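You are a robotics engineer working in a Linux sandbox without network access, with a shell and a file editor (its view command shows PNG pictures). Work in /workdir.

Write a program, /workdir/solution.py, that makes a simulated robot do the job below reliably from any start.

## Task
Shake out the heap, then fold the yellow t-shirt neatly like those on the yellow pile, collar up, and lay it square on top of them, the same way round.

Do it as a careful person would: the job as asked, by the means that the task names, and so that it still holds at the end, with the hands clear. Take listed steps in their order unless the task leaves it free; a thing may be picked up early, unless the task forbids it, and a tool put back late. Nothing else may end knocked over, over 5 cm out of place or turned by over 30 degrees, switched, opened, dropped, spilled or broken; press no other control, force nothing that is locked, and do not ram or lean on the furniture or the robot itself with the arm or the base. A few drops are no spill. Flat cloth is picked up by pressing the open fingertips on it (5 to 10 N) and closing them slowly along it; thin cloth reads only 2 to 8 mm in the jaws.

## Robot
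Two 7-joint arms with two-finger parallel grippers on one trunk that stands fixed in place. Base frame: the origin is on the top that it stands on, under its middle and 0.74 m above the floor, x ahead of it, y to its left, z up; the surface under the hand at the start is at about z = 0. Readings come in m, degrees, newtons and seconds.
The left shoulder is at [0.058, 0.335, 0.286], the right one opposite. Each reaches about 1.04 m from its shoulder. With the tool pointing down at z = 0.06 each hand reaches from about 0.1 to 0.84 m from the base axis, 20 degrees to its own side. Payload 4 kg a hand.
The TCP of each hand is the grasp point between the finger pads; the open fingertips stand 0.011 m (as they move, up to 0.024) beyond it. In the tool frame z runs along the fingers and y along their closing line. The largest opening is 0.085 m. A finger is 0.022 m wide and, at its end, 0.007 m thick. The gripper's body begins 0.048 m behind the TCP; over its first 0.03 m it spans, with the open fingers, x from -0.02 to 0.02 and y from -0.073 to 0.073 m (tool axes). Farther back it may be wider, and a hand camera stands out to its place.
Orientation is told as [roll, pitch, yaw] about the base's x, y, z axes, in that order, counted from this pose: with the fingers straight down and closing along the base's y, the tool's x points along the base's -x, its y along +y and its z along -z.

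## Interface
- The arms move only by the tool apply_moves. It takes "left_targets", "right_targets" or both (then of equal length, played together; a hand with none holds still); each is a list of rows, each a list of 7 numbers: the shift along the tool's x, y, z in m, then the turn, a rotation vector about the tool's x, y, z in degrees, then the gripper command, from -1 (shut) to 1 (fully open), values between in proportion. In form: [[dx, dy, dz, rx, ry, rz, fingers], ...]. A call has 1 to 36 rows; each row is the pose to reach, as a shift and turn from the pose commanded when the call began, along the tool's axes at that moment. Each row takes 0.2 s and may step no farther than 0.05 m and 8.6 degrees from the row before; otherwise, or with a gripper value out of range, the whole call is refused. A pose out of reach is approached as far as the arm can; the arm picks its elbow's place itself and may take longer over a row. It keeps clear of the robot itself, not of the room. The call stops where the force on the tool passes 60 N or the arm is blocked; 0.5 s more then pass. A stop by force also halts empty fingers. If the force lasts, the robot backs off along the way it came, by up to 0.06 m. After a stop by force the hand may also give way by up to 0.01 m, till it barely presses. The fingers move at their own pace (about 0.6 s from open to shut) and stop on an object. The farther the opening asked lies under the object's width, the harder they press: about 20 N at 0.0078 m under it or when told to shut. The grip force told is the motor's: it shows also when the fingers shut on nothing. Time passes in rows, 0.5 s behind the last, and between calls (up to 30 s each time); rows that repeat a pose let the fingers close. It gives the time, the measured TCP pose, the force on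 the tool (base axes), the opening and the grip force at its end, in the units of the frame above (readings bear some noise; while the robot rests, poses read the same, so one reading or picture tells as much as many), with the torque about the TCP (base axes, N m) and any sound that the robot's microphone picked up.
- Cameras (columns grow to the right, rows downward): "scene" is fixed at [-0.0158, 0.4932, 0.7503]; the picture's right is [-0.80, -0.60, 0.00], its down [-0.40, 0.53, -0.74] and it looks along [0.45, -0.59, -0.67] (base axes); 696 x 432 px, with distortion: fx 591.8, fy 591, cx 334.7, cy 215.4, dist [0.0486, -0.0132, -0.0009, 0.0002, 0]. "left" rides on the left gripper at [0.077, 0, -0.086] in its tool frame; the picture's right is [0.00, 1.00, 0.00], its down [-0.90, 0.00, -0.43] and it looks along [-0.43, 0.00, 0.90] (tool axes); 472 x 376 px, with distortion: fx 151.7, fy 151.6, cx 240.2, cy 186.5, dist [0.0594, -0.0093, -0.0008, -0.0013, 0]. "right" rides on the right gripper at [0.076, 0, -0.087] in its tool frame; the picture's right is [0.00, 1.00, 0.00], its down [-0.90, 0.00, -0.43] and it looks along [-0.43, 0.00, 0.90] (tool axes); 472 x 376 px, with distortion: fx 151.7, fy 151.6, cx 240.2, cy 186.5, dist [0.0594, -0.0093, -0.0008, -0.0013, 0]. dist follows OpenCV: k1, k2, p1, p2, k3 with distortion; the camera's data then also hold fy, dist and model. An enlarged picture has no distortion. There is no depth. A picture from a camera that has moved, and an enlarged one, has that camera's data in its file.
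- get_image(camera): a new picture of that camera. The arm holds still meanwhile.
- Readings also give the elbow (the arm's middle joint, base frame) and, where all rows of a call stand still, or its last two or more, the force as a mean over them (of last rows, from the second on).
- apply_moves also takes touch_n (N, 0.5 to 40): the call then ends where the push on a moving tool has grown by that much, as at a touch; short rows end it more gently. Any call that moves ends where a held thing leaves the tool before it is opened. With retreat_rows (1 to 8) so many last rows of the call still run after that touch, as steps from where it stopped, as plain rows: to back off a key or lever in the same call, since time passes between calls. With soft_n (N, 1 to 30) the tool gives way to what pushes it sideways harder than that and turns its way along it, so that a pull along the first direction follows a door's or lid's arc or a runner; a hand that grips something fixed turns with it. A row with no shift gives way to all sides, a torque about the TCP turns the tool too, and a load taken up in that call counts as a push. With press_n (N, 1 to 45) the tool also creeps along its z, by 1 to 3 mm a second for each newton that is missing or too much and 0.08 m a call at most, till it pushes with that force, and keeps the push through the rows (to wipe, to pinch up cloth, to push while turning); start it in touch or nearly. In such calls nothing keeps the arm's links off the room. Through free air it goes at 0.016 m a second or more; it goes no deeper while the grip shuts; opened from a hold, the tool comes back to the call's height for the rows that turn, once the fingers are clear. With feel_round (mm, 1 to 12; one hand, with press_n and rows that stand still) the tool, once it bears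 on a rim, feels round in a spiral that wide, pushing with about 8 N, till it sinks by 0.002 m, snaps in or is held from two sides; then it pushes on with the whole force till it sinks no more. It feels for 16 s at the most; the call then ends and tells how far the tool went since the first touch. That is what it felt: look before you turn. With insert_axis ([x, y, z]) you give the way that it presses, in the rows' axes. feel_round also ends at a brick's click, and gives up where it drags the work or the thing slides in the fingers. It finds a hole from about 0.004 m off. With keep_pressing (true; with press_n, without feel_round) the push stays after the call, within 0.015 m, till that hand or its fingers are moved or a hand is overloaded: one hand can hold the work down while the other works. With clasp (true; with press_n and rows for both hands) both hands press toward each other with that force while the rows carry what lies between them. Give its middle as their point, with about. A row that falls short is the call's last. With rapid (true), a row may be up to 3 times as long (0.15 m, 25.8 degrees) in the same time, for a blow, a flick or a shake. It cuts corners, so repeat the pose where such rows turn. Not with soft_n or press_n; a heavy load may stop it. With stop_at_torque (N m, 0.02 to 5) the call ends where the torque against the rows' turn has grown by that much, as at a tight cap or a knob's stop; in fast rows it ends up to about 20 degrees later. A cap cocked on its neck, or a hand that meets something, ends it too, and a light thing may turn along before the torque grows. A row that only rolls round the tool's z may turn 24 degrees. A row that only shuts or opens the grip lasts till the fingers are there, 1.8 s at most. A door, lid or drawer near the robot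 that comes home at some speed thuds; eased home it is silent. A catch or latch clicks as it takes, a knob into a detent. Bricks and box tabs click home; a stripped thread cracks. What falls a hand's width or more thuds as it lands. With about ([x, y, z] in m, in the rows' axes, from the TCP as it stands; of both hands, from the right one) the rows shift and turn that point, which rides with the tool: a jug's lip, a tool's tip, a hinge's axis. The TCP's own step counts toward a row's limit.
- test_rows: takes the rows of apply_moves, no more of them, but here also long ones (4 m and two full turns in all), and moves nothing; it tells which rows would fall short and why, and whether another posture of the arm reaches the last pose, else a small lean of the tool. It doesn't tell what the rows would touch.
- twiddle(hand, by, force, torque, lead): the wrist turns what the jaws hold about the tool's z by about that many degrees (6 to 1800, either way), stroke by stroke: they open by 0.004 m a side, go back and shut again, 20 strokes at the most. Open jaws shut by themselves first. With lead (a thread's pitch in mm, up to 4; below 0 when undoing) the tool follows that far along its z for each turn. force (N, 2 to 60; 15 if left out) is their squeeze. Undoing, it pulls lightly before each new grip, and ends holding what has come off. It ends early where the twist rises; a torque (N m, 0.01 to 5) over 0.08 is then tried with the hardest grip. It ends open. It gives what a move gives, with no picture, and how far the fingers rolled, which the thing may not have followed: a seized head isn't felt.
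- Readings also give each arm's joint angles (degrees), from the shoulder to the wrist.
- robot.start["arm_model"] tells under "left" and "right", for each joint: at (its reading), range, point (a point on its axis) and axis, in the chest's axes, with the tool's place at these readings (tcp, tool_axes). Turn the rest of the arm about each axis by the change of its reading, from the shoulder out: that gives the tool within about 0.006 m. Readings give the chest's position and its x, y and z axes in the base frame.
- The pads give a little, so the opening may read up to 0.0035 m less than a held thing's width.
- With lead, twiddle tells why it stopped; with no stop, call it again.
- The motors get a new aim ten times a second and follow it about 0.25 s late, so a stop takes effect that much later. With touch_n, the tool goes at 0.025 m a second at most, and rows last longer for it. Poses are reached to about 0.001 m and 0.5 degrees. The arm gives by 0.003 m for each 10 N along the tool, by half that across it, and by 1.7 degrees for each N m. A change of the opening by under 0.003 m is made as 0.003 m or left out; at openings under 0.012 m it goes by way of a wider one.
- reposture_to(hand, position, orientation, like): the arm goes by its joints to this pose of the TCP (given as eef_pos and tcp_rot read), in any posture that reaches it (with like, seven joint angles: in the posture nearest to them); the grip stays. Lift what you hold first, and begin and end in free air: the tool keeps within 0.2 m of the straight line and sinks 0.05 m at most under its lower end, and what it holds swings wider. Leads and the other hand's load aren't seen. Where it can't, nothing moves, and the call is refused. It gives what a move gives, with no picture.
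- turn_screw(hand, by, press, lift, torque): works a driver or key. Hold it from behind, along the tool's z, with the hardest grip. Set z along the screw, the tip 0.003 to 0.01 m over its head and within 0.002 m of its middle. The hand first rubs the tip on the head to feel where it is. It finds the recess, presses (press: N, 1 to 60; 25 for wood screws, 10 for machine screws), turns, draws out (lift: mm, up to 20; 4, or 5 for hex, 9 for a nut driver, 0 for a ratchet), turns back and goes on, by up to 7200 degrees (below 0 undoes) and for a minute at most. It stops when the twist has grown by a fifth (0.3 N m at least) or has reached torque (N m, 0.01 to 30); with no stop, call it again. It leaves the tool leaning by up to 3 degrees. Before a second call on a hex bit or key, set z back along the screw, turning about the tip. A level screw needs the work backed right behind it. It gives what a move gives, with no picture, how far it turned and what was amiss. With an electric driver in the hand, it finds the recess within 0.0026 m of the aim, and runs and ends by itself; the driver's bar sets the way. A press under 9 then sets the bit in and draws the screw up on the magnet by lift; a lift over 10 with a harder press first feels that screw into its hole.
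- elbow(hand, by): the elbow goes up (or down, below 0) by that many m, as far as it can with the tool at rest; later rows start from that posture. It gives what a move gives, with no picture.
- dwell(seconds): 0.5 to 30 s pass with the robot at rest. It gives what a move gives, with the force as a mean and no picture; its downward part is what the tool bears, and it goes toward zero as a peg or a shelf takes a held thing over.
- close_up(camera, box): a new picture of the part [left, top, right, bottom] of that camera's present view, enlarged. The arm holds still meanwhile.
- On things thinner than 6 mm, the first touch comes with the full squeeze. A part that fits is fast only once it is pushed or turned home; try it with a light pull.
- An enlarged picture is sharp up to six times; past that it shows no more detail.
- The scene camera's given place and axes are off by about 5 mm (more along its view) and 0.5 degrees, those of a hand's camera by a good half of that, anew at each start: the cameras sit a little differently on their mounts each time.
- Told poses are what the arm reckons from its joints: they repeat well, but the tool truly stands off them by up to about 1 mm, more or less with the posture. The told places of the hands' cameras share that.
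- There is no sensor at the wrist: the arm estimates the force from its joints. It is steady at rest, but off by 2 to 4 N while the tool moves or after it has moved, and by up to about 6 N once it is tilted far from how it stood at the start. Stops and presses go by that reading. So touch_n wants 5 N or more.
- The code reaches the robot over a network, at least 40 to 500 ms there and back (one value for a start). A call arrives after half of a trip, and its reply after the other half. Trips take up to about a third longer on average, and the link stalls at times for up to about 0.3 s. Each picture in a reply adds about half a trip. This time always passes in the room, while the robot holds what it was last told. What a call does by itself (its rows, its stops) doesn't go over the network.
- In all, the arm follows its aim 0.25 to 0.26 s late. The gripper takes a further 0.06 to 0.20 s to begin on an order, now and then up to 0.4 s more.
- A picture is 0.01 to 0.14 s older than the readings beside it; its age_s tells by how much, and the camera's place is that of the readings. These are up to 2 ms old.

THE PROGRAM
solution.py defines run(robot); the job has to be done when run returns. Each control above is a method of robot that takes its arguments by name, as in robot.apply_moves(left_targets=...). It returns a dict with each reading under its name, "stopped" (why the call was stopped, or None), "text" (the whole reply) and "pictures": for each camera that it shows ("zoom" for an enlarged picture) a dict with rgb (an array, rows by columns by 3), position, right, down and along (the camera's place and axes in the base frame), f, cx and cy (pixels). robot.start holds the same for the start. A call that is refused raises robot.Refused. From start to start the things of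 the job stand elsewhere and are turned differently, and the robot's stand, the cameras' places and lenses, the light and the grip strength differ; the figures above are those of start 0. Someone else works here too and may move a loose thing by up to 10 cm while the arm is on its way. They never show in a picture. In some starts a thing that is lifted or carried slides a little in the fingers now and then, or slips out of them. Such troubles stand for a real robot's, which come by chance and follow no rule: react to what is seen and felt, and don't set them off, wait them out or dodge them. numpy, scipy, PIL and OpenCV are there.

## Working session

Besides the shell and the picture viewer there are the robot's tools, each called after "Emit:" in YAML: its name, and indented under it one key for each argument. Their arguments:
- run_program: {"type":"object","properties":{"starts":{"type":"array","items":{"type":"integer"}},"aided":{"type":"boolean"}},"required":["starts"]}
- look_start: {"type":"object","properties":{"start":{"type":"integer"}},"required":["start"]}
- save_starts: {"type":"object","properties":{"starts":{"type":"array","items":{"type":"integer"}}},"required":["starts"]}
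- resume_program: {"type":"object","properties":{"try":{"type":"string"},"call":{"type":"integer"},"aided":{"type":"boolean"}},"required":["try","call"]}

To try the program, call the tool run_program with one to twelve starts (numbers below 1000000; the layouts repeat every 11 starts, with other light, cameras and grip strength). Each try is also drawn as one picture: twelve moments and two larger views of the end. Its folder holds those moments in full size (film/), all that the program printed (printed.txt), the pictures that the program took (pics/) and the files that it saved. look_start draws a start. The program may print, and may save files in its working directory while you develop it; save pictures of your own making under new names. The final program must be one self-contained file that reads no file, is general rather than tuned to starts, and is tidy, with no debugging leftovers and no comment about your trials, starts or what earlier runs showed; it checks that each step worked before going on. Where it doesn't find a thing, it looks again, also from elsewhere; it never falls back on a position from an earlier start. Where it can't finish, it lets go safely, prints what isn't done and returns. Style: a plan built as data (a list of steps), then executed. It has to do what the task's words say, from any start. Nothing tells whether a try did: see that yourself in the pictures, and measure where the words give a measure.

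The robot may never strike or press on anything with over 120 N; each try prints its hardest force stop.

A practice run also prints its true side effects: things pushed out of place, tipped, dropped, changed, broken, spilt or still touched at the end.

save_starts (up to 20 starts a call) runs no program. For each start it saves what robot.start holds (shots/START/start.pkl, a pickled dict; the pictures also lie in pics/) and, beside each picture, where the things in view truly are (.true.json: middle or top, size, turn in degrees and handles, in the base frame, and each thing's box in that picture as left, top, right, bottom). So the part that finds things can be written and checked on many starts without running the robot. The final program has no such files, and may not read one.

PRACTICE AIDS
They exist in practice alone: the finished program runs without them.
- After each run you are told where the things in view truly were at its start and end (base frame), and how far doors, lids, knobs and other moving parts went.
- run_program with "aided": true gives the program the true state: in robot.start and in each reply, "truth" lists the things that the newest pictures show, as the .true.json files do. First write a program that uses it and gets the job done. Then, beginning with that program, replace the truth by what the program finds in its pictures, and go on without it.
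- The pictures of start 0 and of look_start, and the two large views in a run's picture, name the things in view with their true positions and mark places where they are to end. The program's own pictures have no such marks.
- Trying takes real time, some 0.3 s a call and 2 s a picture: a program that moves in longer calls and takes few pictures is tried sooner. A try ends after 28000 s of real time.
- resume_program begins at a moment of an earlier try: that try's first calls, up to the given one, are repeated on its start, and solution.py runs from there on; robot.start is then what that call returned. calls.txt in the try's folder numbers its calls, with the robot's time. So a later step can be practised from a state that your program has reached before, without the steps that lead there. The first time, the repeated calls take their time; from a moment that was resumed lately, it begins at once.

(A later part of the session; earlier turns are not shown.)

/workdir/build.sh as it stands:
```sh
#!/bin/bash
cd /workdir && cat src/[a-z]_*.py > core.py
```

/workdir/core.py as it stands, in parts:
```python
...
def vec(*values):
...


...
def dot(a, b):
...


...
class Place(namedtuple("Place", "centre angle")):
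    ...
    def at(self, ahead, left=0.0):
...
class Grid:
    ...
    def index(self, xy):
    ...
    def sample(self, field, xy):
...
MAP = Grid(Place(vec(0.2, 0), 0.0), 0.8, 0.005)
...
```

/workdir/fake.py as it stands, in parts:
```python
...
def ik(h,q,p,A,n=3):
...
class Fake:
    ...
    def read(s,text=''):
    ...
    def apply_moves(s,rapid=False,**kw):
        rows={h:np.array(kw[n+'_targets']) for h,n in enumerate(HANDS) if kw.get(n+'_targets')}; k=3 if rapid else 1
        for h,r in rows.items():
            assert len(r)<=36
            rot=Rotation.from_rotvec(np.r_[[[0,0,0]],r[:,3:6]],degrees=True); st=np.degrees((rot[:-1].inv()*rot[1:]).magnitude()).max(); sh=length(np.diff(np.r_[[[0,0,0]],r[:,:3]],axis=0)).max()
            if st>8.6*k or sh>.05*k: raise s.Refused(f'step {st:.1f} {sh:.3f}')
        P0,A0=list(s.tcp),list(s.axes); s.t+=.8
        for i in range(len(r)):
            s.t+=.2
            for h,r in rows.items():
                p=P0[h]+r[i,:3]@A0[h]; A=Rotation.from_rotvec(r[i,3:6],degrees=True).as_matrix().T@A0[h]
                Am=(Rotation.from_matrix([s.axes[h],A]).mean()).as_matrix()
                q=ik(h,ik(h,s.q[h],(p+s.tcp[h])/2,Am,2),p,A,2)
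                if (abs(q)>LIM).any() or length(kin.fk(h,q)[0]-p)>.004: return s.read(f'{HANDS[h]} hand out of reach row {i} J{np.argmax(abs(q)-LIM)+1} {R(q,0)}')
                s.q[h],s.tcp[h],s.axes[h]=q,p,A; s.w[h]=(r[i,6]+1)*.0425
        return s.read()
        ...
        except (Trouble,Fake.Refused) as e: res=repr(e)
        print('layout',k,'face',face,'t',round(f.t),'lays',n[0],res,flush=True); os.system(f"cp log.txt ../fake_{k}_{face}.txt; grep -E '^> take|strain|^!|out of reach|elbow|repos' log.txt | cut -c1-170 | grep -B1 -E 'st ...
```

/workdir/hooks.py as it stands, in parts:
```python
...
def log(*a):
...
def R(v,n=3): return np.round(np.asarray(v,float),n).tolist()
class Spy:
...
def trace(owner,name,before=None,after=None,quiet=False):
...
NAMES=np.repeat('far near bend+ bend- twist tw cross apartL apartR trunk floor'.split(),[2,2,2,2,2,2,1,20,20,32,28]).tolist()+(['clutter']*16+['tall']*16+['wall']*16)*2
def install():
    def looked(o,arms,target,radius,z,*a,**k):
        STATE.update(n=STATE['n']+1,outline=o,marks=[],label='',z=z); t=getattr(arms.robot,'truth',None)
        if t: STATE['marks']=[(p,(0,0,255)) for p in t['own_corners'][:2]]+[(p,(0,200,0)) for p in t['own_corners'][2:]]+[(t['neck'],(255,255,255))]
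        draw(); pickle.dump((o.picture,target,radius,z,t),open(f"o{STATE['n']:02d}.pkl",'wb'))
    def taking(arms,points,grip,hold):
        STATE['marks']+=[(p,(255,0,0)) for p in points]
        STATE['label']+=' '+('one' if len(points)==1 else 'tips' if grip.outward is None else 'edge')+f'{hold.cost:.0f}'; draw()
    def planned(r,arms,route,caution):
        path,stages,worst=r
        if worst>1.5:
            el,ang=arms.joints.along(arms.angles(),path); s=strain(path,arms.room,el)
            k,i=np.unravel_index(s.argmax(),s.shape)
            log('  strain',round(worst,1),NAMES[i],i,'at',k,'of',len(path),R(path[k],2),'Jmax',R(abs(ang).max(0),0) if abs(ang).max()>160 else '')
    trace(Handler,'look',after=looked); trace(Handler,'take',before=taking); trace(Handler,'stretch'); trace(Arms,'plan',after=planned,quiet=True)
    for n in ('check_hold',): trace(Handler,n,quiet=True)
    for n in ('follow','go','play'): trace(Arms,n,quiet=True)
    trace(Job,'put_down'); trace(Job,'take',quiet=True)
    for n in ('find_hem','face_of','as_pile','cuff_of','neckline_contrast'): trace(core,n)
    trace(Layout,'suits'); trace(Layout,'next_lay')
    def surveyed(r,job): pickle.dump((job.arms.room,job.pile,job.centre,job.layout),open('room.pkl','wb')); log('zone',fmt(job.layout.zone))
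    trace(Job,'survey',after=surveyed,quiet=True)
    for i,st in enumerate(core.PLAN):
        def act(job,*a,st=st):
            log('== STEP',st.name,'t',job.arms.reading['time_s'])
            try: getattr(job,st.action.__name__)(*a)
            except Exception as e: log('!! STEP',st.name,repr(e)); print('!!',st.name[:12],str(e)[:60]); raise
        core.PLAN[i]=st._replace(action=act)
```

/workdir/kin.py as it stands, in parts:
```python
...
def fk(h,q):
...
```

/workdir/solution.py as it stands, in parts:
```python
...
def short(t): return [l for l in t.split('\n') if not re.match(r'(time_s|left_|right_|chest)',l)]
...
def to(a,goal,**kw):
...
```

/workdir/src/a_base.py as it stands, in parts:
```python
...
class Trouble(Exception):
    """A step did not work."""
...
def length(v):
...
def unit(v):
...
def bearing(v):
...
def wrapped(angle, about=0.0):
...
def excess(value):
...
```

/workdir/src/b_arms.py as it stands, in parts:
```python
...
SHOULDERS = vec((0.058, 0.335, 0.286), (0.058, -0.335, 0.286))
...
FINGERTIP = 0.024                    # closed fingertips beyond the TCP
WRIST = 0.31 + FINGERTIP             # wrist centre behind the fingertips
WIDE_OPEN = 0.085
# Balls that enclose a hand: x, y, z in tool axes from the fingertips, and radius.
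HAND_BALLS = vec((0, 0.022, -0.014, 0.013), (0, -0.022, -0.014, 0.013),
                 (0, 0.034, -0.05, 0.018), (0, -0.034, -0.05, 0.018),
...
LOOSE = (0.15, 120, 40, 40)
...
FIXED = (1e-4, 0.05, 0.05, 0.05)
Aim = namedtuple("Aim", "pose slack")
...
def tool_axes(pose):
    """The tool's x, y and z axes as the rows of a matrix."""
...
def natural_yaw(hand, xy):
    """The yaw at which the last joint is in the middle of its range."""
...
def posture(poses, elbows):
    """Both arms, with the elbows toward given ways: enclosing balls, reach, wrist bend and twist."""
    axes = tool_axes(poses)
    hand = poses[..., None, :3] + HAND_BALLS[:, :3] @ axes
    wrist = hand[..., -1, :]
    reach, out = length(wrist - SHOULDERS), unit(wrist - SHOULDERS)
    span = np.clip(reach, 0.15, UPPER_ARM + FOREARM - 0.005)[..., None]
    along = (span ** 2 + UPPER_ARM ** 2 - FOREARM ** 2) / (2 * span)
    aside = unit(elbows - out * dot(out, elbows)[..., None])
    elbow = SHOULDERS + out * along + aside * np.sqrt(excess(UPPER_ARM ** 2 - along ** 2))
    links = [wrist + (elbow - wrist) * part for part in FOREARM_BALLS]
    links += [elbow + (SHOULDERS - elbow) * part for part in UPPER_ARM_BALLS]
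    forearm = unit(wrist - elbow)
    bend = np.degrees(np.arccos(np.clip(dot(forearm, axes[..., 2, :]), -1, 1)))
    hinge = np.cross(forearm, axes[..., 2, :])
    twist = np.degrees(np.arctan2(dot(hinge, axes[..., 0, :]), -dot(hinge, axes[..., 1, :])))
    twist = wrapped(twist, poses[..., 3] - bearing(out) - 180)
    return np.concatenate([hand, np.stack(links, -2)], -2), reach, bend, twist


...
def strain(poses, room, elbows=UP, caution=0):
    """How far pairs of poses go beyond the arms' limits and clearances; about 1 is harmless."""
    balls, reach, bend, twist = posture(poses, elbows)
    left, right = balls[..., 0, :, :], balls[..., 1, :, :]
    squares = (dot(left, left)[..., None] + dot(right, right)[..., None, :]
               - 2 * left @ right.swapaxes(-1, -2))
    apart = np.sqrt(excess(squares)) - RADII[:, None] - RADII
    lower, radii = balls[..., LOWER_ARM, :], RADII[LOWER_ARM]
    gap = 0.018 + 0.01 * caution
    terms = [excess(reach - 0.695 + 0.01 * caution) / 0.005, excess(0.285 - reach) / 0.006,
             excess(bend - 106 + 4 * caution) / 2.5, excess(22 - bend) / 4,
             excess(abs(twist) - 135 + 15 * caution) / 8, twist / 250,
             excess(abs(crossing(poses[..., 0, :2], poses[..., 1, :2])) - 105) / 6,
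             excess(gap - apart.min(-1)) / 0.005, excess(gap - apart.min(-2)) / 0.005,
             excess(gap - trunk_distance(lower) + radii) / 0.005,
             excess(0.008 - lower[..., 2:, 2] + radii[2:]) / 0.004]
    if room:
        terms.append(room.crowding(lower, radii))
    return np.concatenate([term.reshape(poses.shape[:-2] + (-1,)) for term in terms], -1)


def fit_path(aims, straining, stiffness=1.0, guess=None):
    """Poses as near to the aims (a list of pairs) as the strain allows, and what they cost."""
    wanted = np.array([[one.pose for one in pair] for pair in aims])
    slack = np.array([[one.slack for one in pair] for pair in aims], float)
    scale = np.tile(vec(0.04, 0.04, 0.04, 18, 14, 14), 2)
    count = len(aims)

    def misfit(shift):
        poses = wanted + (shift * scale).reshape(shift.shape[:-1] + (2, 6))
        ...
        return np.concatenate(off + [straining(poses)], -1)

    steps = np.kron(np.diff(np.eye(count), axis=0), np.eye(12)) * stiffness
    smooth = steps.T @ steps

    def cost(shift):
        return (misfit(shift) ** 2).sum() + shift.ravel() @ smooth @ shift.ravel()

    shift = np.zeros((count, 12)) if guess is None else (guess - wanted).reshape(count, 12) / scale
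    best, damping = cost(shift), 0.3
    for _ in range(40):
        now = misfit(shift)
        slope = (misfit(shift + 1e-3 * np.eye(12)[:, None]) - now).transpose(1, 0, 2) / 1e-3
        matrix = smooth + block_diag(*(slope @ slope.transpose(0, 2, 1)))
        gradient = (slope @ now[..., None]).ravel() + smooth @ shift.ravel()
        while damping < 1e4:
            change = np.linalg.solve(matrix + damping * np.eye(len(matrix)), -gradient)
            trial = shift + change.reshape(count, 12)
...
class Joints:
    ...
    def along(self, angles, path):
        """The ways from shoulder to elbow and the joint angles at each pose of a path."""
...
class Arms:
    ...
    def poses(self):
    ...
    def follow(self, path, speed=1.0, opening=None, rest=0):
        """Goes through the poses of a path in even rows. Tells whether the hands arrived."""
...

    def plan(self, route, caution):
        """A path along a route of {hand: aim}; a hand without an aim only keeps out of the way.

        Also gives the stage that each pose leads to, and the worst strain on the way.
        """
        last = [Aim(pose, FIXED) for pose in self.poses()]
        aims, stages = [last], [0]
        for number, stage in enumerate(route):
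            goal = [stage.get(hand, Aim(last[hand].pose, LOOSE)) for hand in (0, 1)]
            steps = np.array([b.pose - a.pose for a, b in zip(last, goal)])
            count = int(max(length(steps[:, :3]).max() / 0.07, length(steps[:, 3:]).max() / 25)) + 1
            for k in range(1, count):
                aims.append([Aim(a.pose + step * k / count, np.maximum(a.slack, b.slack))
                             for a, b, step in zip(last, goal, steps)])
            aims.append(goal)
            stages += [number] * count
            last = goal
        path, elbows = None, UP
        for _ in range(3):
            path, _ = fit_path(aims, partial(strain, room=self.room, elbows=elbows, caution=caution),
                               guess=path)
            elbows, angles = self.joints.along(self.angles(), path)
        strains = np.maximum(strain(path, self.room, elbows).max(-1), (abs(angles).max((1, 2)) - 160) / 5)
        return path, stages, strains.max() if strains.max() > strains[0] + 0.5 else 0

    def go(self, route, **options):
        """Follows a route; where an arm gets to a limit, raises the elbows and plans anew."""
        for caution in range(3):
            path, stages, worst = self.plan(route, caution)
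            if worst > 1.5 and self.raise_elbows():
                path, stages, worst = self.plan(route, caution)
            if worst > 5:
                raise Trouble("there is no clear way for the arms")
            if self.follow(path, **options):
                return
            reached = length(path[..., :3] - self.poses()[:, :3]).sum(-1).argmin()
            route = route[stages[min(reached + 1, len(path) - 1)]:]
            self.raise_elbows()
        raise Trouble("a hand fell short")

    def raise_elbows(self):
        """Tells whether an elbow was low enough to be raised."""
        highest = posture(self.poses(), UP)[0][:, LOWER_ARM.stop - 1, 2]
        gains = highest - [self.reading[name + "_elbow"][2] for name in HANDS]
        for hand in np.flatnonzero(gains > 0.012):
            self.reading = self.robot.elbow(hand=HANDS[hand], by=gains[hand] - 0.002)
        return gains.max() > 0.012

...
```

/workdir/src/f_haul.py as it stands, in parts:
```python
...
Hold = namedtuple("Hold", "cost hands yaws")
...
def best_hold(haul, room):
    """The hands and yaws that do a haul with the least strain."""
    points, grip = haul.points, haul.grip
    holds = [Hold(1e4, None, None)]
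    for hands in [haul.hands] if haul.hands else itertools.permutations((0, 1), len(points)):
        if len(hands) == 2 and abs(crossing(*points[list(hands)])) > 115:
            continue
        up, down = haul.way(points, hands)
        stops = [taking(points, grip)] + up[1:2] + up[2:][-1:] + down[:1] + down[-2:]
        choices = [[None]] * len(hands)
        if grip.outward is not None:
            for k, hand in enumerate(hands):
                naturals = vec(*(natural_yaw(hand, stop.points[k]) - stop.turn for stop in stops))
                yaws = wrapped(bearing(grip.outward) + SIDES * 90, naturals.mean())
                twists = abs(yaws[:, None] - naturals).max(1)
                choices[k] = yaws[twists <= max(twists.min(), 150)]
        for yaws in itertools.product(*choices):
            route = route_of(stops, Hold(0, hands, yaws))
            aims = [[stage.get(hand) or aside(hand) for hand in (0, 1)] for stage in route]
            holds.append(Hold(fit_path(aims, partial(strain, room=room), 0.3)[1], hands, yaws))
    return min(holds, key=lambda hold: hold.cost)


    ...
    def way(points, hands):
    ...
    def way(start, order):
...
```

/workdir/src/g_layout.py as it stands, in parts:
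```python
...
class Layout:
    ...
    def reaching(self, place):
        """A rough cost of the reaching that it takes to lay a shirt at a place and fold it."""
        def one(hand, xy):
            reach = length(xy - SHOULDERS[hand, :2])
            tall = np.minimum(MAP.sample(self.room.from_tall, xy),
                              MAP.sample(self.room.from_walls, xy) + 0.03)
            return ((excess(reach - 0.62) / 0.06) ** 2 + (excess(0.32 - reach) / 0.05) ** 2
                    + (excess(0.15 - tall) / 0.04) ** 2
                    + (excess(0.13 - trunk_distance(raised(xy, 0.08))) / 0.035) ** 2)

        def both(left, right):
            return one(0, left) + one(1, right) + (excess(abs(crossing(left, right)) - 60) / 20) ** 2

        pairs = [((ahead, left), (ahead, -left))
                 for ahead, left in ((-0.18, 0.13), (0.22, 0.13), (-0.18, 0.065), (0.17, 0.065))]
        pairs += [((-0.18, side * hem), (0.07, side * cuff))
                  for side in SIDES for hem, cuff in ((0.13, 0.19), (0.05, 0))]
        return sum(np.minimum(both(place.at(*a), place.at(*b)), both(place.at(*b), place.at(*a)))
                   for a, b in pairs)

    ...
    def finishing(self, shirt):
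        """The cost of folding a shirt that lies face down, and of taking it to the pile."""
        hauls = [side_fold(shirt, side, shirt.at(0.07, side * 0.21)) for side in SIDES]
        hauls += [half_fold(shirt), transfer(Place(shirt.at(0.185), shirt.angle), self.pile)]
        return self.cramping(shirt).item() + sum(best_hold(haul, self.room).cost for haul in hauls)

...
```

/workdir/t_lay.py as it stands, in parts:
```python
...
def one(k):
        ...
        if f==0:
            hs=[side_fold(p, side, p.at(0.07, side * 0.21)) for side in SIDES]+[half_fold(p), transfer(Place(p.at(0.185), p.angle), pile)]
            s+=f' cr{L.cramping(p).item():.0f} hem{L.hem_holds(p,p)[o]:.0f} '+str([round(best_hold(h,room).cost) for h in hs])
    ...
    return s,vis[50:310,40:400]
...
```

```bash
cd /workdir && python3 - <<'EOF'
def sub(path, a, b):
    s=open(path).read(); assert a in s,(path,a); open(path,'w').write(s.replace(a,b))
G='src/g_layout.py'
sub(G,"+ (excess(0.15 - tall) / 0.04) ** 2\n","+ (excess(0.15 - tall) / 0.04) ** 2 + (excess(0.1 - tall) / 0.01) ** 2\n")
sub(G,"((0.13, 0.19), (0.05, 0))","((0.13, 0.205), (0.05, 0))")
sub(G,"shirt.at(0.07, side * 0.21)","shirt.at(0.075, side * 0.228)")
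sub('src/b_arms.py',"excess(22 - bend) / 4","excess(22 - bend) / 5")
sub('t_lay.py',"p.at(0.07, side * 0.21)","p.at(0.075, side * 0.228)")
EOF
./build.sh; export OMP_NUM_THREADS=1 OPENBLAS_NUM_THREADS=1; python3 t_lay.py; time (python3 fake.py 0 1 2 3 4 5 > tmp/fa.txt 2>&1 & python3 fake.py 6 7 8 9 10 > tmp/fb.txt 2>&1; wait); cat tmp/fa.txt tmp/fb.txt | grep -E '^layout|strain ([3-9]|[0-9][0-9])|out of' | cut -c1-160
```

```text
0 11s n18 zone [ 0.46 -0.06] 30 cramp 2 tips 6 | o0 119 [0.53 0.02] 270 face0 cr5 hem6 [101, 2, 17, 4] | o1 79 [ 0.46 -0.03] 240 face0 cr11 hem7 [1, 1, 7, 52]
1 13s n18 zone [0.46 0.25] 30 cramp 0 tips 17 | o0 152 [0.39 0.16] 60 face0 cr19 hem12 [4, 11, 28, 77] | o1 127 [0.36 0.19] 135 face0 cr12 hem11 [13, 7, 16, 67]
2 12s n18 zone [0.49 0.12] 315 cramp 1 tips 4 | o0 26 [0.49 0.12] 105 face0 cr1 hem12 [3, 1, 5, 4] | o1 19 [0.49 0.12] 105 face0 cr1 hem5 [3, 1, 5, 4]
3 12s n18 zone [0.49 0.14] 300 cramp 0 tips 4 | o0 71 [0.47 0.09] 285 face0 cr1 hem5 [9, 2, 6, 48] | o1 35 [0.48 0.07] 135 face0 cr2 hem10 [2, 7, 5, 9]
4 11s n18 zone [ 0.43 -0.02] 45 cramp 0 tips 3 | o0 51 [0.46 0.05] 270 face0 cr0 hem6 [1, 1, 7, 36] | o1 58 [0.46 0.05] 270 face0 cr0 hem13 [1, 1, 7, 36]
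5 12s n18 zone [ 0.46 -0.06] 30 cramp 1 tips 6 | o0 88 [0.51 0.02] 270 face0 cr4 hem6 [22, 4, 11, 41] | o1 67 [ 0.49 -0.06] 180 face0 cr2 hem7 [5, 3, 12, 37]
6 13s n18 zone [ 0.46 -0.03] 15 cramp 10 tips 21 | o0 121 [ 0.26 -0.1 ] 270 face0 cr30 hem8 [18, 14, 13, 37] | o1 70 [ 0.36 -0.08] 210 face0 cr13 hem2 [25, 1, 14, 15]
7 12s n18 zone [ 0.38 -0.04] 195 cramp 2 tips 12 | o0 68 [ 0.3  -0.05] 255 face0 cr10 hem9 [2, 15, 15, 17] | o1 54 [ 0.35 -0.04] 120 face0 cr18 hem6 [4, 7, 9, 11]
8 12s n18 zone [ 0.44 -0.01] 15 cramp 9 tips 13 | o0 82 [ 0.3  -0.06] 75 face0 cr15 hem21 [16, 10, 9, 11] | o1 49 [0.46 0.01] 225 face0 cr12 hem12 [6, 1, 11, 7]
9 13s n18 zone [0.42 0.28] 165 cramp 1 tips 1 | o0 140 [0.32 0.18] 30 face0 cr2 hem14 [6, 11, 14, 93] | o1 178 [0.39 0.23] 120 face0 cr0 hem3 [3, 7, 10, 270]
10 13s n18 zone [ 0.34 -0.09] 60 cramp 23 tips 1 | o0 73 [ 0.26 -0.07] 255 face0 cr15 hem7 [2, 22, 12, 15] | o1 70 [ 0.26 -0.07] 255 face0 cr15 hem4 [2, 22, 12, 15]
layout 0 face 0 t 172 lays 6 Trouble('there is no clear way for the arms')
  strain 13.3 twist 8 at 6 of 7 [[0.59, 0.1, 0.01, 236.62, 26.24, -24.66], [0.39, -0.09, 0.01, 240.44, 30.75, -17.85]] Jmax 
layout 0 face 1 t 183 lays 6 Trouble('there is no clear way for the arms')
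  strain 8.6 twist 8 at 6 of 7 [[0.59, 0.1, 0.01, 236.76, 28.63, -26.7], [0.4, -0.09, 0.01, 240.73, 30.82, -17.76]] Jmax 
layout 1 face 0 t 279 lays 6 ok
  strain 3.2 tall 186 at 10 of 12 [[0.41, 0.47, 0.05, 201.09, -20.43, -11.62], [0.63, 0.1, 0.05, 227.11, -15.63, 29.91]] Jmax 
  strain 4.0 tall 186 at 10 of 13 [[0.4, 0.46, 0.07, 200.71, -18.02, -10.16], [0.61, 0.09, 0.07, 219.76, -19.44, 28.77]] Jmax 
  strain 3.1 bend- 6 at 6 of 7 [[0.41, 0.25, 0.01, 233.13, 13.02, -27.05], [0.35, -0.02, 0.01, 239.49, 33.34, -20.64]] Jmax 
layout 1 face 1 t 229 lays 5 Trouble('a hand fell short')
  strain 3.2 tall 186 at 10 of 12 [[0.41, 0.47, 0.05, 201.09, -20.43, -11.62], [0.63, 0.1, 0.05, 227.11, -15.63, 29.91]] Jmax 
  strain 4.0 tall 186 at 10 of 13 [[0.4, 0.46, 0.07, 200.71, -18.02, -10.16], [0.61, 0.09, 0.07, 219.76, -19.44, 28.77]] Jmax 
  strain 3.2 clutter 162 at 11 of 12 [[0.15, 0.1, 0.01, 135.22, -5.9, 5.61], [0.39, -0.03, 0.01, 314.71, 0.23, -0.83]] Jmax 
  #94 apply 19  t227.2 (0s) ['left hand out of reach row 11 J4 [59.0, 14.0, 100.0, 112.0, -4.0, 74.0, -20.0]']
  #95 apply 8  t228.2 (0s) ['left hand out of reach row 0 J4 [59.0, 11.0, 97.0, 112.0, -1.0, 75.0, -24.0]']
  #96 apply 8  t229.2 (0s) ['left hand out of reach row 0 J4 [59.0, 11.0, 97.0, 112.0, -1.0, 75.0, -24.0]']
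layout 2 face 0 t 121 lays 4 Trouble('there is no clear way for the arms')
  strain 15.3 wall 208 at 13 of 14 [[0.67, -0.02, 0.01, 190.95, 12.35, 14.34], [0.41, -0.09, 0.01, 194.65, -5.98, 29.02]] Jmax 
  strain 11.5 wall 208 at 13 of 14 [[0.67, -0.02, 0.01, 190.93, 12.32, 14.3], [0.41, -0.09, 0.01, 195.23, -8.51, 30.67]] Jmax 
layout 2 face 1 t 121 lays 4 Trouble('there is no clear way for the arms')
  strain 15.3 wall 208 at 13 of 14 [[0.67, -0.02, 0.01, 190.95, 12.35, 14.34], [0.41, -0.09, 0.01, 194.65, -5.98, 29.02]] Jmax 
  strain 11.5 wall 208 at 13 of 14 [[0.67, -0.02, 0.01, 190.93, 12.32, 14.3], [0.41, -0.09, 0.01, 195.23, -8.51, 30.67]] Jmax 
layout 3 face 0 t 139 lays 5 Trouble('there is no clear way for the arms')
  strain 4.7 wall 208 at 11 of 12 [[0.74, 0.14, 0.01, 156.49, 9.89, 18.74], [0.36, -0.08, 0.01, 220.0, -16.43, 27.48]] Jmax 
  strain 15.5 wall 208 at 12 of 13 [[0.74, 0.14, 0.01, 156.52, 9.81, 18.6], [0.37, -0.08, 0.01, 220.2, -16.56, 27.33]] Jmax 
  strain 8.5 twist 9 at 6 of 7 [[0.47, 0.28, 0.01, 108.22, 32.88, 17.93], [0.46, 0.0, 0.01, 283.2, 35.75, 5.25]] Jmax 
layout 3 face 1 t 230 lays 6 ok
  strain 4.7 wall 208 at 11 of 12 [[0.74, 0.14, 0.01, 156.49, 9.89, 18.74], [0.36, -0.08, 0.01, 220.0, -16.43, 27.48]] Jmax 
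  strain 15.5 wall 208 at 12 of 13 [[0.74, 0.14, 0.01, 156.52, 9.81, 18.6], [0.37, -0.08, 0.01, 220.2, -16.56, 27.33]] Jmax 
layout 4 face 0 t 151 lays 5 Trouble('there is no clear way for the arms')
  strain 10.2 twist 8 at 6 of 7 [[0.51, 0.23, 0.01, 91.4, 36.73, 3.43], [0.43, -0.03, 0.01, 269.11, 31.0, -1.15]] Jmax 
layout 4 face 1 t 191 lays 6 Trouble('there is no clear way for the arms')
  strain 12.4 twist 8 at 4 of 7 [[0.53, 0.23, 0.03, 90.48, 24.33, 1.74], [0.49, -0.03, 0.09, 269.46, 22.83, -0.95]] Jmax 
  strain 10.9 twist 8 at 5 of 7 [[0.52, 0.23, 0.03, 92.01, 30.45, 5.29], [0.45, -0.03, 0.06, 267.64, 25.82, -5.1]] Jmax 
layout 5 face 0 t 172 lays 6 Trouble('there is no clear way for the arms')
  strain 11.1 twist 8 at 6 of 8 [[0.57, 0.2, 0.03, 92.05, 31.96, 5.99], [0.5, -0.06, 0.06, 268.51, 30.72, -4.64]] Jmax 
layout 5 face 1 t 175 lays 5 Trouble('there is no clear way for the arms')
  strain 7.5 trunk 68 at 11 of 12 [[0.34, 0.01, 0.02, 91.51, 36.4, 3.96], [0.34, -0.13, 0.02, 109.79, -4.79, 21.64]] Jmax 
layout 6 face 0 t 178 lays 6 Trouble('there is no clear way for the arms')
  strain 3.0 tall 177 at 8 of 13 [[0.37, 0.17, 0.14, 150.3, -10.39, -3.06], [0.48, -0.25, 0.14, 197.86, 19.0, -62.58]] Jmax 
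  strain 15.9 apartL 26 at 6 of 7 [[0.31, 0.08, 0.01, 94.04, 41.6, 4.46], [0.23, -0.18, 0.01, 283.28, 53.44, -18.66]] Jmax 
  strain 5.1 floor 100 at 6 of 7 [[0.31, 0.08, 0.01, 87.72, 13.57, -6.96], [0.23, -0.18, 0.01, 294.09, 67.41, -4.3]] Jmax [[136.0, 39.0, 172.0, 138.0, 15.0, 31.
layout 6 face 1 t 216 lays 5 ok
  strain 3.0 tall 177 at 8 of 13 [[0.37, 0.17, 0.14, 150.3, -10.39, -3.06], [0.48, -0.25, 0.14, 197.86, 19.0, -62.58]] Jmax 
  strain 3.5 apartL 28 at 7 of 10 [[0.45, 0.12, 0.13, 208.85, 9.42, 2.57], [0.18, 0.06, 0.13, 210.32, 10.3, 14.18]] Jmax 
  strain 4.1 bend- 7 at 1 of 7 [[0.46, 0.11, 0.02, 210.03, -10.6, 1.17], [0.19, 0.04, 0.05, 209.06, 4.04, 18.25]] Jmax 
layout 7 face 0 t 185 lays 5 Trouble('there is no clear way for the arms')
  strain 3.3 bend+ 5 at 0 of 12 [[0.33, 0.07, 0.43, 132.67, 8.08, -8.84], [0.28, -0.36, 0.35, 186.41, 3.11, 7.72]] Jmax [[43.0, 48.0, 6.0, 91.0, 3.0, 87.0, 55.0
  strain 6.4 twist 9 at 9 of 10 [[0.17, -0.09, 0.02, 110.09, 23.05, -8.14], [0.24, -0.2, 0.02, 76.36, 3.8, -33.93]] Jmax [[88.0, 39.0, 30.0, 121.0, 66.0, 84.0, 
layout 7 face 1 t 188 lays 6 Trouble('there is no clear way for the arms')
  strain 3.3 bend+ 5 at 0 of 12 [[0.33, 0.07, 0.43, 132.67, 8.08, -8.84], [0.28, -0.36, 0.35, 186.41, 3.11, 7.72]] Jmax [[43.0, 48.0, 6.0, 91.0, 3.0, 87.0, 55.0
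  strain 16.6 apartL 28 at 6 of 7 [[0.4, 0.11, 0.01, 80.23, 37.12, 4.15], [0.25, -0.12, 0.01, 252.16, 27.42, -15.41]] Jmax 
layout 8 face 0 t 27 lays 1 Trouble('a hand fell short')
  #11 apply 18  t24.8 (0s) ['left hand out of reach row 4 J6 [-95.0, -14.0, -100.0, 100.0, -15.0, 78.0, 13.0]']
  #12 apply 14  t25.8 (0s) ['left hand out of reach row 0 J6 [-95.0, -14.0, -100.0, 100.0, -14.0, 78.0, 12.0]']
  #13 apply 14  t26.8 (0s) ['left hand out of reach row 0 J6 [-95.0, -14.0, -100.0, 100.0, -14.0, 78.0, 12.0]']
layout 8 face 1 t 27 lays 1 Trouble('a hand fell short')
  #11 apply 18  t24.8 (0s) ['left hand out of reach row 4 J6 [-95.0, -14.0, -100.0, 100.0, -15.0, 78.0, 13.0]']
  #12 apply 14  t25.8 (0s) ['left hand out of reach row 0 J6 [-95.0, -14.0, -100.0, 100.0, -14.0, 78.0, 12.0]']
  #13 apply 14  t26.8 (0s) ['left hand out of reach row 0 J6 [-95.0, -14.0, -100.0, 100.0, -14.0, 78.0, 12.0]']
layout 9 face 0 t 98 lays 3 Trouble('there is no clear way for the arms')
  strain 4.2 bend- 6 at 11 of 12 [[0.36, 0.52, 0.01, 210.68, 29.47, -12.06], [0.24, 0.1, 0.01, 246.91, 31.13, -9.38]] Jmax 
  strain 8.8 trunk 84 at 11 of 12 [[0.36, 0.52, 0.01, 211.27, 29.78, -11.72], [0.24, 0.1, 0.01, 246.77, 31.15, -9.49]] Jmax 
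layout 9 face 1 t 98 lays 3 Trouble('there is no clear way for the arms')
  strain 4.2 bend- 6 at 11 of 12 [[0.36, 0.52, 0.01, 210.68, 29.47, -12.06], [0.24, 0.1, 0.01, 246.91, 31.13, -9.38]] Jmax 
  strain 8.8 trunk 84 at 11 of 12 [[0.36, 0.52, 0.01, 211.27, 29.78, -11.72], [0.24, 0.1, 0.01, 246.77, 31.15, -9.49]] Jmax 
layout 10 face 0 t 58 lays 2 Trouble('there is no clear way for the arms')
  strain 6.0 tall 177 at 7 of 13 [[0.11, -0.05, 0.19, 98.67, -5.91, -7.28], [0.49, -0.27, 0.19, 164.58, 49.48, -52.66]] Jmax 
layout 10 face 1 t 58 lays 2 Trouble('there is no clear way for the arms')
  strain 6.0 tall 177 at 7 of 13 [[0.11, -0.05, 0.19, 98.67, -5.91, -7.28], [0.49, -0.27, 0.19, 164.58, 49.48, -52.66]] Jmax 
real	1m28.692s
user	2m6.100s
sys	0m1.464s
```

```bash
cd /workdir && python3 - <<'EOF'
def sub(path, a, b):
    s=open(path).read(); assert a in s,(path,a); open(path,'w').write(s.replace(a,b))
B='src/b_arms.py'; F='src/f_haul.py'
sub(B,"""    hinge = np.cross(forearm, axes[..., 2, :])
""","""    hinge, plain = np.cross(forearm, axes[..., 2, :]), np.cross(aside, out)
    hinge = hinge * dot(hinge, plain)[..., None] + 0.05 * plain
""")
sub(B,"excess(22 - bend) / 5","excess(20 - bend) / 10")
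s=open(B).read()
a=s.index('    def plan(self, route, caution):'); b=s.index('    def raise_elbows(self):')
s=s[:a]+'''    def plan(self, route, caution):
        """A path along a route of {hand: aim}; a hand without an aim only keeps out of the way.

        Also gives the stage that each pose leads to.
        """
        last = [Aim(pose, FIXED) for pose in self.poses()]
        aims, stages = [last], [0]
        for number, stage in enumerate(route):
            goal = [stage.get(hand, Aim(last[hand].pose, LOOSE)) for hand in (0, 1)]
            steps = np.array([b.pose - a.pose for a, b in zip(last, goal)])
            count = int(max(length(steps[:, :3]).max() / 0.07, length(steps[:, 3:]).max() / 25)) + 1
            for k in range(1, count):
                aims.append([Aim(a.pose + step * k / count, np.maximum(a.slack, b.slack))
                             for a, b, step in zip(last, goal, steps)])
            aims.append(goal)
            stages += [number] * count
            last = goal
        path, _ = fit_path(aims, partial(strain, room=self.room, caution=caution))
        strains = strain(path, self.room).max(-1)
        if strains.max() > max(5, strains[0] + 1):
            raise Trouble("there is no clear way for the arms")
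        return path, stages

    def clear_run(self, path):
        """How many steps of a path the arms can take before a sinking elbow strains them."""
        elbows, angles = self.joints.along(self.angles(), path)
        strains = np.maximum(strain(path, self.room, elbows).max(-1),
                             (abs(angles) - JOINT_ENDS + 12).max((1, 2)) / 3)
        harmless = strains < np.maximum(strain(path, self.room).max(-1) + 1, 2.5)
        return np.argmin(np.append(harmless[1:], False))

    def go(self, route, **options):
        """Follows a route, raising the elbows where needed; plans anew where an arm falls short."""
        for caution in range(3):
            path, stages = self.plan(route, caution)
            done = 0
            while done < len(path) - 1:
                steps = self.clear_run(path[done:])
                if steps < 2 and done + steps < len(path) - 1 and self.raise_elbows():
                    steps = self.clear_run(path[done:])
                if not self.follow(path[done:done + max(steps, 1) + 1], **options):
                    break
                done += max(steps, 1)
            else:
                return
            reached = length(path[..., :3] - self.poses()[:, :3]).sum(-1).argmin()
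            route = route[stages[min(reached + 1, len(path) - 1)]:]
            self.raise_elbows()
        raise Trouble("a hand fell short")

'''+s[b:]
s=s.replace("WIDE_OPEN = 0.085\n","WIDE_OPEN = 0.085\nJOINT_ENDS = vec(175, 126, 175, 145, 175, 117, 175)\n")
s=s.replace("def fit_path(aims, straining, stiffness=1.0, guess=None):","def fit_path(aims, straining, stiffness=1.0):")
s=s.replace("    shift = np.zeros((count, 12)) if guess is None else (guess - wanted).reshape(count, 12) / scale\n","    shift = np.zeros((count, 12))\n")
s=s.replace("by=gains[hand] - 0.002","by=float(gains[hand]) - 0.002")
open(B,'w').write(s)
sub(F,"""        stops = [taking(points, grip)] + up[1:2] + up[2:][-1:] + down[:1] + down[-2:]
""","""        stops = [taking(points, grip)] + up[1:2] + up[2:][-1:] + down[:1] + down[-2:]
        hanging = np.concatenate([stop.points for stop in up + down])
        brushing = ((excess(0.08 - MAP.sample(room.from_tall, hanging)) / 0.01) ** 2).sum()
""")
sub(F,"""            holds.append(Hold(fit_path(aims, partial(strain, room=room), 0.3)[1], hands, yaws))""",
"""            holds.append(Hold(fit_path(aims, partial(strain, room=room), 0.3)[1] + brushing, hands, yaws))""")
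s=open('hooks.py').read()
a=s.index('    def planned('); b=s.index("    trace(Handler,'look'")
s=s[:a]+'''    fit=core.fit_path
    def fit2(aims,straining,stiffness=1.0):
        path,c=fit(aims,straining,stiffness)
        if stiffness==1.0:
            s=strain(path,straining.keywords['room']); k,i=np.unravel_index(s.argmax(),s.shape)
            if s.max()>1.5: log('  strain',round(s.max(),1),NAMES[i],i,'at',k,'of',len(path),R(path[k],2))
        return path,c
    core.fit_path=fit2
    def ran(steps,arms,path):
        if steps<len(path)-1:
            el,ang=arms.joints.along(arms.angles(),path); s=strain(path,arms.room,el)[steps+1]; i=s.argmax()
            log('  drift',steps,'of',len(path)-1,round(s.max(),1),NAMES[i],i,R(ang[steps+1],0))
'''+s[b:]
s=s.replace("trace(Arms,'plan',after=planned,quiet=True)","trace(Arms,'clear_run',after=ran,quiet=True)")
open('hooks.py','w').write(s)
sub('fake.py',"q=ik(h,ik(h,s.q[h],(p+s.tcp[h])/2,Am,2),p,A,2)","q=ik(h,ik(h,s.q[h],(p+s.tcp[h])/2,Am,3),p,A,5)")
sub('fake.py',"'^> take|strain|^!|out of reach|elbow|repos'","'^> take|strain|drift|^!|out of reach|elbow|repos'")
sub('fake.py',"'strain|^!|out of|elbow|repos'","'strain|drift|^!|out of|elbow|repos'")
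EOF
./build.sh; python3 - <<'EOF'
import sys; sys.path.insert(0,'/workdir')
from kin import *
# check twist against J7 for random postures
rng=np.random.default_rng(0)
for _ in range(8):
    q=vec(rng.uniform(-30,60),rng.uniform(0,40),rng.uniform(-25,25),rng.uniform(70,120),rng.uniform(-30,30),rng.uniform(-20,80),rng.uniform(-150,150))
    P=np.zeros((2,6)); E=[]
    for h in (0,1):
        tcp,ax,Pj,A=fk(h,q); P[h,:3]=tcp+FINGERTIP*ax[2]; P[h,4:]=unit(ax[2,:2])*np.degrees(np.arccos(-ax[2,2])); yaw=bearing(tool_axes(P[h])[:2]@ax[0]*vec(1,-1)); P[h,3]=wrapped(yaw,natural_yaw(h,(P[h,:3]-WRIST*ax[2])[:2])+q[6]*(2*h-1)); E.append(Pj[3]-SHOULDERS[h])
    _,r,b,t=posture(P,np.array(E)); print(q.round(),b.round(),t.round())
EOF
```

```text
[ 27.  11. -23.  71.  19.  71.  32.] [72. 72.] [-31.  31.]
[  36.   22.   22.  111.  -30.   66. -140.] [65. 65.] [ 142. -142.]
[  36.    7.   18.   97.  -12.   22. -142.] [22. 22.] [ 147. -147.]
[-19.  27.   7. 101.  -7.  80. 144.] [80. 80.] [-143.  143.]
[ 32.  26.   9.  89. -22.  52.   8.] [52. 52.] [-5.  5.]
[ -2.  19.  19. 117.  -9.  37. -53.] [37. 37.] [ 56. -56.]
[  23.   14.   -5.  115.  -16.   42. -125.] [42. 42.] [ 128. -128.]
[  45.   31.  -13.  114.  -26.   14. -105.] [14. 14.] [ 121. -121.]
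```

```bash
cd /workdir && export OMP_NUM_THREADS=1 OPENBLAS_NUM_THREADS=1; python3 t_lay.py; time (python3 fake.py 0 1 2 3 4 5 > tmp/fa.txt 2>&1 & python3 fake.py 6 7 8 9 10 > tmp/fb.txt 2>&1; wait); cat tmp/fa.txt tmp/fb.txt | grep -E '^layout|strain ([3-9]|[0-9][0-9])|out of|Error' | cut -c1-160; grep -c elbow tmp/fake_*_?.txt | tr '\n' ' '
```

```text
0 12s n18 zone [ 0.46 -0.06] 30 cramp 2 tips 11 | o0 85 [0.53 0.02] 270 face0 cr5 hem6 [101, 2, 11, 4] | o1 46 [ 0.46 -0.03] 240 face0 cr11 hem11 [1, 1, 6, 16]
1 14s n18 zone [0.36 0.19] 135 cramp 12 tips 1 | o0 152 [0.39 0.16] 60 face0 cr19 hem9 [4, 12, 27, 80] | o1 112 [0.33 0.16] 225 face0 cr12 hem15 [2, 14, 11, 59]
2 13s n18 zone [0.49 0.12] 315 cramp 1 tips 4 | o0 26 [0.49 0.12] 105 face0 cr1 hem12 [3, 1, 5, 4] | o1 19 [0.49 0.12] 105 face0 cr1 hem5 [3, 1, 5, 4]
3 13s n18 zone [0.49 0.14] 300 cramp 0 tips 4 | o0 66 [0.46 0.09] 270 face0 cr0 hem24 [1, 1, 6, 33] | o1 33 [0.48 0.07] 135 face0 cr2 hem10 [2, 6, 4, 9]
4 11s n18 zone [ 0.43 -0.02] 45 cramp 0 tips 3 | o0 57 [0.46 0.05] 270 face0 cr0 hem6 [1, 1, 7, 54] | o1 27 [ 0.4  -0.05] 240 face0 cr0 hem3 [2, 1, 4, 17]
5 12s n18 zone [ 0.46 -0.08] 45 cramp 0 tips 15 | o0 66 [0.51 0.02] 270 face0 cr4 hem6 [22, 4, 10, 35] | o1 30 [ 0.49 -0.06] 180 face0 cr2 hem7 [5, 3, 8, 5]
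6 13s n18 zone [ 0.22 -0.09] 255 cramp 28 tips 28 | o0 107 [ 0.26 -0.1 ] 270 face0 cr30 hem9 [5, 14, 13, 37] | o1 111 [ 0.37 -0.09] 195 face0 cr22 hem3 [8, 13, 15, 50]
7 13s n18 zone [ 0.33 -0.06] 60 cramp 6 tips 4 | o0 64 [ 0.3  -0.05] 255 face0 cr10 hem9 [2, 12, 14, 17] | o1 46 [ 0.35 -0.04] 120 face0 cr18 hem6 [3, 1, 8, 11]
8 13s n18 zone [ 0.45 -0.03] 285 cramp 14 tips 14 | o0 81 [ 0.3  -0.06] 75 face0 cr15 hem18 [16, 12, 9, 11] | o1 44 [0.46 0.01] 225 face0 cr12 hem12 [4, 1, 10, 5]
9 13s n18 zone [0.4  0.24] 135 cramp 0 tips 3 | o0 133 [0.32 0.18] 30 face0 cr2 hem10 [6, 11, 14, 90] | o1 171 [0.39 0.23] 120 face0 cr0 hem3 [3, 7, 10, 272]
10 13s n18 zone [ 0.34 -0.09] 60 cramp 23 tips 12 | o0 69 [ 0.26 -0.07] 255 face0 cr15 hem7 [2, 21, 10, 15] | o1 67 [ 0.26 -0.07] 255 face0 cr15 hem4 [2, 21, 10, 15]
layout 0 face 0 t 183 lays 6 Trouble('a hand fell short')
  #83 apply 2  t180.6 (0s) ['left hand out of reach row 0 J7 [3.0, 17.0, -6.0, 123.0, 121.0, -19.0, -181.0]']
  #84 apply 2  t181.6 (0s) ['left hand out of reach row 0 J7 [3.0, 16.0, -6.0, 123.0, 121.0, -19.0, -181.0]']
  #85 apply 2  t182.6 (0s) ['left hand out of reach row 0 J7 [3.0, 17.0, -6.0, 123.0, 121.0, -19.0, -181.0]']
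layout 0 face 1 t 260 lays 6 ok
layout 1 face 0 t 281 lays 6 ok
layout 1 face 1 t 213 lays 5 Trouble('there is no clear way for the arms')
  strain 3.5 tall 188 at 14 of 16 [[0.44, 0.44, 0.07, 120.8, -0.4, 1.09], [0.64, 0.26, 0.07, 99.27, -4.72, 42.31]]
  strain 11.9 far 1 at 13 of 17 [[0.21, 0.53, 0.25, 129.78, 10.87, 3.78], [0.21, 0.4, 0.26, 264.43, 9.05, 8.26]]
layout 2 face 0 t 251 lays 6 ok
layout 2 face 1 t 210 lays 5 ok
layout 3 face 0 t 251 lays 6 Trouble('a hand fell short')
  #121 apply 3  t248.6 (0s) ['right hand out of reach row 1 J7 [-4.0, 38.0, -39.0, 130.0, -32.0, -3.0, 183.0]']
  #122 apply 4  t249.6 (0s) ['right hand out of reach row 0 J7 [-0.0, 36.0, -34.0, 129.0, -33.0, 0.0, 182.0]']
  #123 apply 3  t250.6 (0s) ['right hand out of reach row 0 J7 [-3.0, 39.0, -38.0, 131.0, -32.0, -4.0, 183.0]']
layout 3 face 1 t 232 lays 5 ok
layout 4 face 0 t 288 lays 7 ok
layout 4 face 1 t 210 lays 5 Trouble('a hand fell short')
  #95 apply 3  t205.4 (0s) ['right hand out of reach row 1 J7 [4.0, 28.0, -0.0, 136.0, -52.0, 17.0, 184.0]']
  #96 apply 2  t206.6 (0s) ['right hand out of reach row 1 J7 [9.0, 26.0, -2.0, 139.0, -56.0, 9.0, 176.0]']
  #97 apply 2  t207.6 (0s) ['right hand out of reach row 0 J7 [-7.0, 30.0, -17.0, 139.0, -64.0, 4.0, 191.0]']
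  #98 apply 2  t208.8 (0s) ['right hand out of reach row 1 J7 [6.0, 27.0, -6.0, 139.0, -60.0, 5.0, 175.0]']
  #99 apply 2  t209.8 (0s) ['right hand out of reach row 0 J7 [-12.0, 32.0, -23.0, 140.0, -67.0, 0.0, 189.0]']
layout 5 face 0 t 262 lays 7 Trouble('a hand fell short')
  strain 4.9 tall 177 at 6 of 13 [[0.21, -0.02, 0.23, 115.74, -2.75, -7.48], [0.52, -0.33, 0.23, 157.4, 45.85, -37.87]]
  strain 4.9 tall 177 at 6 of 13 [[0.21, -0.02, 0.23, 115.71, -2.84, -7.21], [0.52, -0.33, 0.23, 157.38, 45.86, -37.93]]
  #115 apply 2  t260.0 (0s) ['left hand out of reach row 1 J5 [-20.0, 6.0, -60.0, 125.0, -178.0, -38.0, 86.0]']
  #116 apply 2  t261.0 (0s) ['left hand out of reach row 0 J5 [-17.0, 6.0, -59.0, 125.0, -177.0, -37.0, 82.0]']
  #117 apply 2  t262.0 (0s) ['left hand out of reach row 0 J5 [-17.0, 6.0, -59.0, 125.0, -177.0, -37.0, 82.0]']
layout 5 face 1 t 228 lays 5 ok
  strain 4.9 tall 177 at 6 of 13 [[0.21, -0.02, 0.23, 115.74, -2.75, -7.48], [0.52, -0.33, 0.23, 157.4, 45.85, -37.87]]
  strain 4.9 tall 177 at 6 of 13 [[0.21, -0.02, 0.23, 115.71, -2.84, -7.21], [0.52, -0.33, 0.23, 157.38, 45.86, -37.93]]
layout 6 face 0 t 72 lays 2 Trouble('there is no clear way for the arms')
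  strain 5.2 trunk 70 at 8 of 13 [[0.44, -0.11, 0.14, 126.98, 9.56, 4.98], [0.02, 0.0, 0.14, 319.44, -49.78, 9.67]]
layout 6 face 1 t 72 lays 2 Trouble('there is no clear way for the arms')
  strain 5.2 trunk 70 at 8 of 13 [[0.44, -0.11, 0.14, 126.98, 9.56, 4.98], [0.02, 0.0, 0.14, 319.44, -49.78, 9.67]]
layout 7 face 0 t 285 lays 6 ok
  strain 3.0 tall 177 at 7 of 13 [[0.1, -0.02, 0.19, 98.55, -6.02, -6.0], [0.48, -0.24, 0.19, 178.66, 28.46, -48.81]]
  strain 3.1 tall 177 at 7 of 13 [[0.1, -0.02, 0.19, 98.37, -6.08, -5.98], [0.48, -0.24, 0.19, 184.55, 27.98, -51.3]]
  strain 3.0 clutter 161 at 13 of 14 [[0.11, -0.17, 0.0, 149.62, -0.29, 0.16], [0.34, -0.3, 0.01, 156.58, -3.21, 1.14]]
layout 7 face 1 t 240 lays 5 ok
  strain 3.0 tall 177 at 7 of 13 [[0.1, -0.02, 0.19, 98.55, -6.02, -6.0], [0.48, -0.24, 0.19, 178.66, 28.46, -48.81]]
  strain 3.1 tall 177 at 7 of 13 [[0.1, -0.02, 0.19, 98.37, -6.08, -5.98], [0.48, -0.24, 0.19, 184.55, 27.98, -51.3]]
  strain 3.0 clutter 161 at 13 of 14 [[0.11, -0.17, 0.0, 149.62, -0.29, 0.16], [0.34, -0.3, 0.01, 156.58, -3.21, 1.14]]
layout 8 face 0 t 76 lays 2 Trouble('a hand fell short')
  #25 apply 2  t59.2 (0s) ['left hand out of reach row 0 J1 [178.0, -42.0, 129.0, 77.0, 35.0, 71.0, -12.0]']
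  #28 apply 2  t66.2 (0s) ['left hand out of reach row 0 J1 [178.0, -42.0, 129.0, 77.0, 35.0, 71.0, -13.0]']
  #31 apply 2  t73.2 (0s) ['left hand out of reach row 0 J1 [178.0, -42.0, 129.0, 77.0, 35.0, 71.0, -13.0]']
layout 8 face 1 t 76 lays 2 Trouble('a hand fell short')
  #25 apply 2  t59.2 (0s) ['left hand out of reach row 0 J1 [178.0, -42.0, 129.0, 77.0, 35.0, 71.0, -12.0]']
  #28 apply 2  t66.2 (0s) ['left hand out of reach row 0 J1 [178.0, -42.0, 129.0, 77.0, 35.0, 71.0, -13.0]']
  #31 apply 2  t73.2 (0s) ['left hand out of reach row 0 J1 [178.0, -42.0, 129.0, 77.0, 35.0, 71.0, -13.0]']
layout 9 face 0 t 252 lays 6 Trouble('there is no clear way for the arms')
  strain 7.0 far 1 at 4 of 6 [[0.18, 0.45, 0.1, 256.31, -29.56, 61.29], [0.2, 0.58, 0.1, 251.01, -18.84, 42.6]]
layout 9 face 1 t 173 lays 6 Trouble('a hand fell short')
  #74 apply 3  t171.4 (0s) ['right hand out of reach row 0 J5 [148.0, 17.0, 168.0, 106.0, 176.0, -90.0, -150.0]']
  #75 apply 3  t172.4 (0s) ['right hand out of reach row 0 J5 [148.0, 17.0, 168.0, 106.0, 176.0, -90.0, -150.0]']
  #76 apply 3  t173.4 (0s) ['right hand out of reach row 0 J5 [148.0, 17.0, 168.0, 106.0, 176.0, -90.0, -150.0]']
layout 10 face 0 t 58 lays 2 Trouble('there is no clear way for the arms')
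  strain 6.1 tall 177 at 7 of 13 [[0.11, -0.05, 0.19, 86.99, -6.09, -20.17], [0.49, -0.27, 0.19, 170.23, 54.38, -42.02]]
layout 10 face 1 t 58 lays 2 Trouble('there is no clear way for the arms')
  strain 6.1 tall 177 at 7 of 13 [[0.11, -0.05, 0.19, 86.99, -6.09, -20.17], [0.49, -0.27, 0.19, 170.23, 54.38, -42.02]]
tmp/fake_0_0.txt:2 tmp/fake_0_1.txt:1 tmp/fake_10_0.txt:0 tmp/fake_10_1.txt:0 tmp/fake_1_0.txt:2 tmp/fake_1_1.txt:0 tmp/fake_2_0.txt:2 tmp/fake_2_1.txt:1 tmp/fake_3_0.txt:6 tmp/fake_3_1.txt:6 tmp/fake_4_0.txt:0 tmp/fake_4_1.txt:0 tmp/fake_5_0.txt:3 tmp/fake_5_1.txt:2 tmp/fake_6_0.txt:1 tmp/fake_6_1.txt:1 tmp/fake_7_0.txt:1 tmp/fake_7_1.txt:1 tmp/fake_8_0.txt:7 tmp/fake_8_1.txt:7 tmp/fake_9_0.txt:0 tmp/fake_9_1.txt:1 
real	1m42.900s
user	2m23.735s
sys	0m1.361s
```

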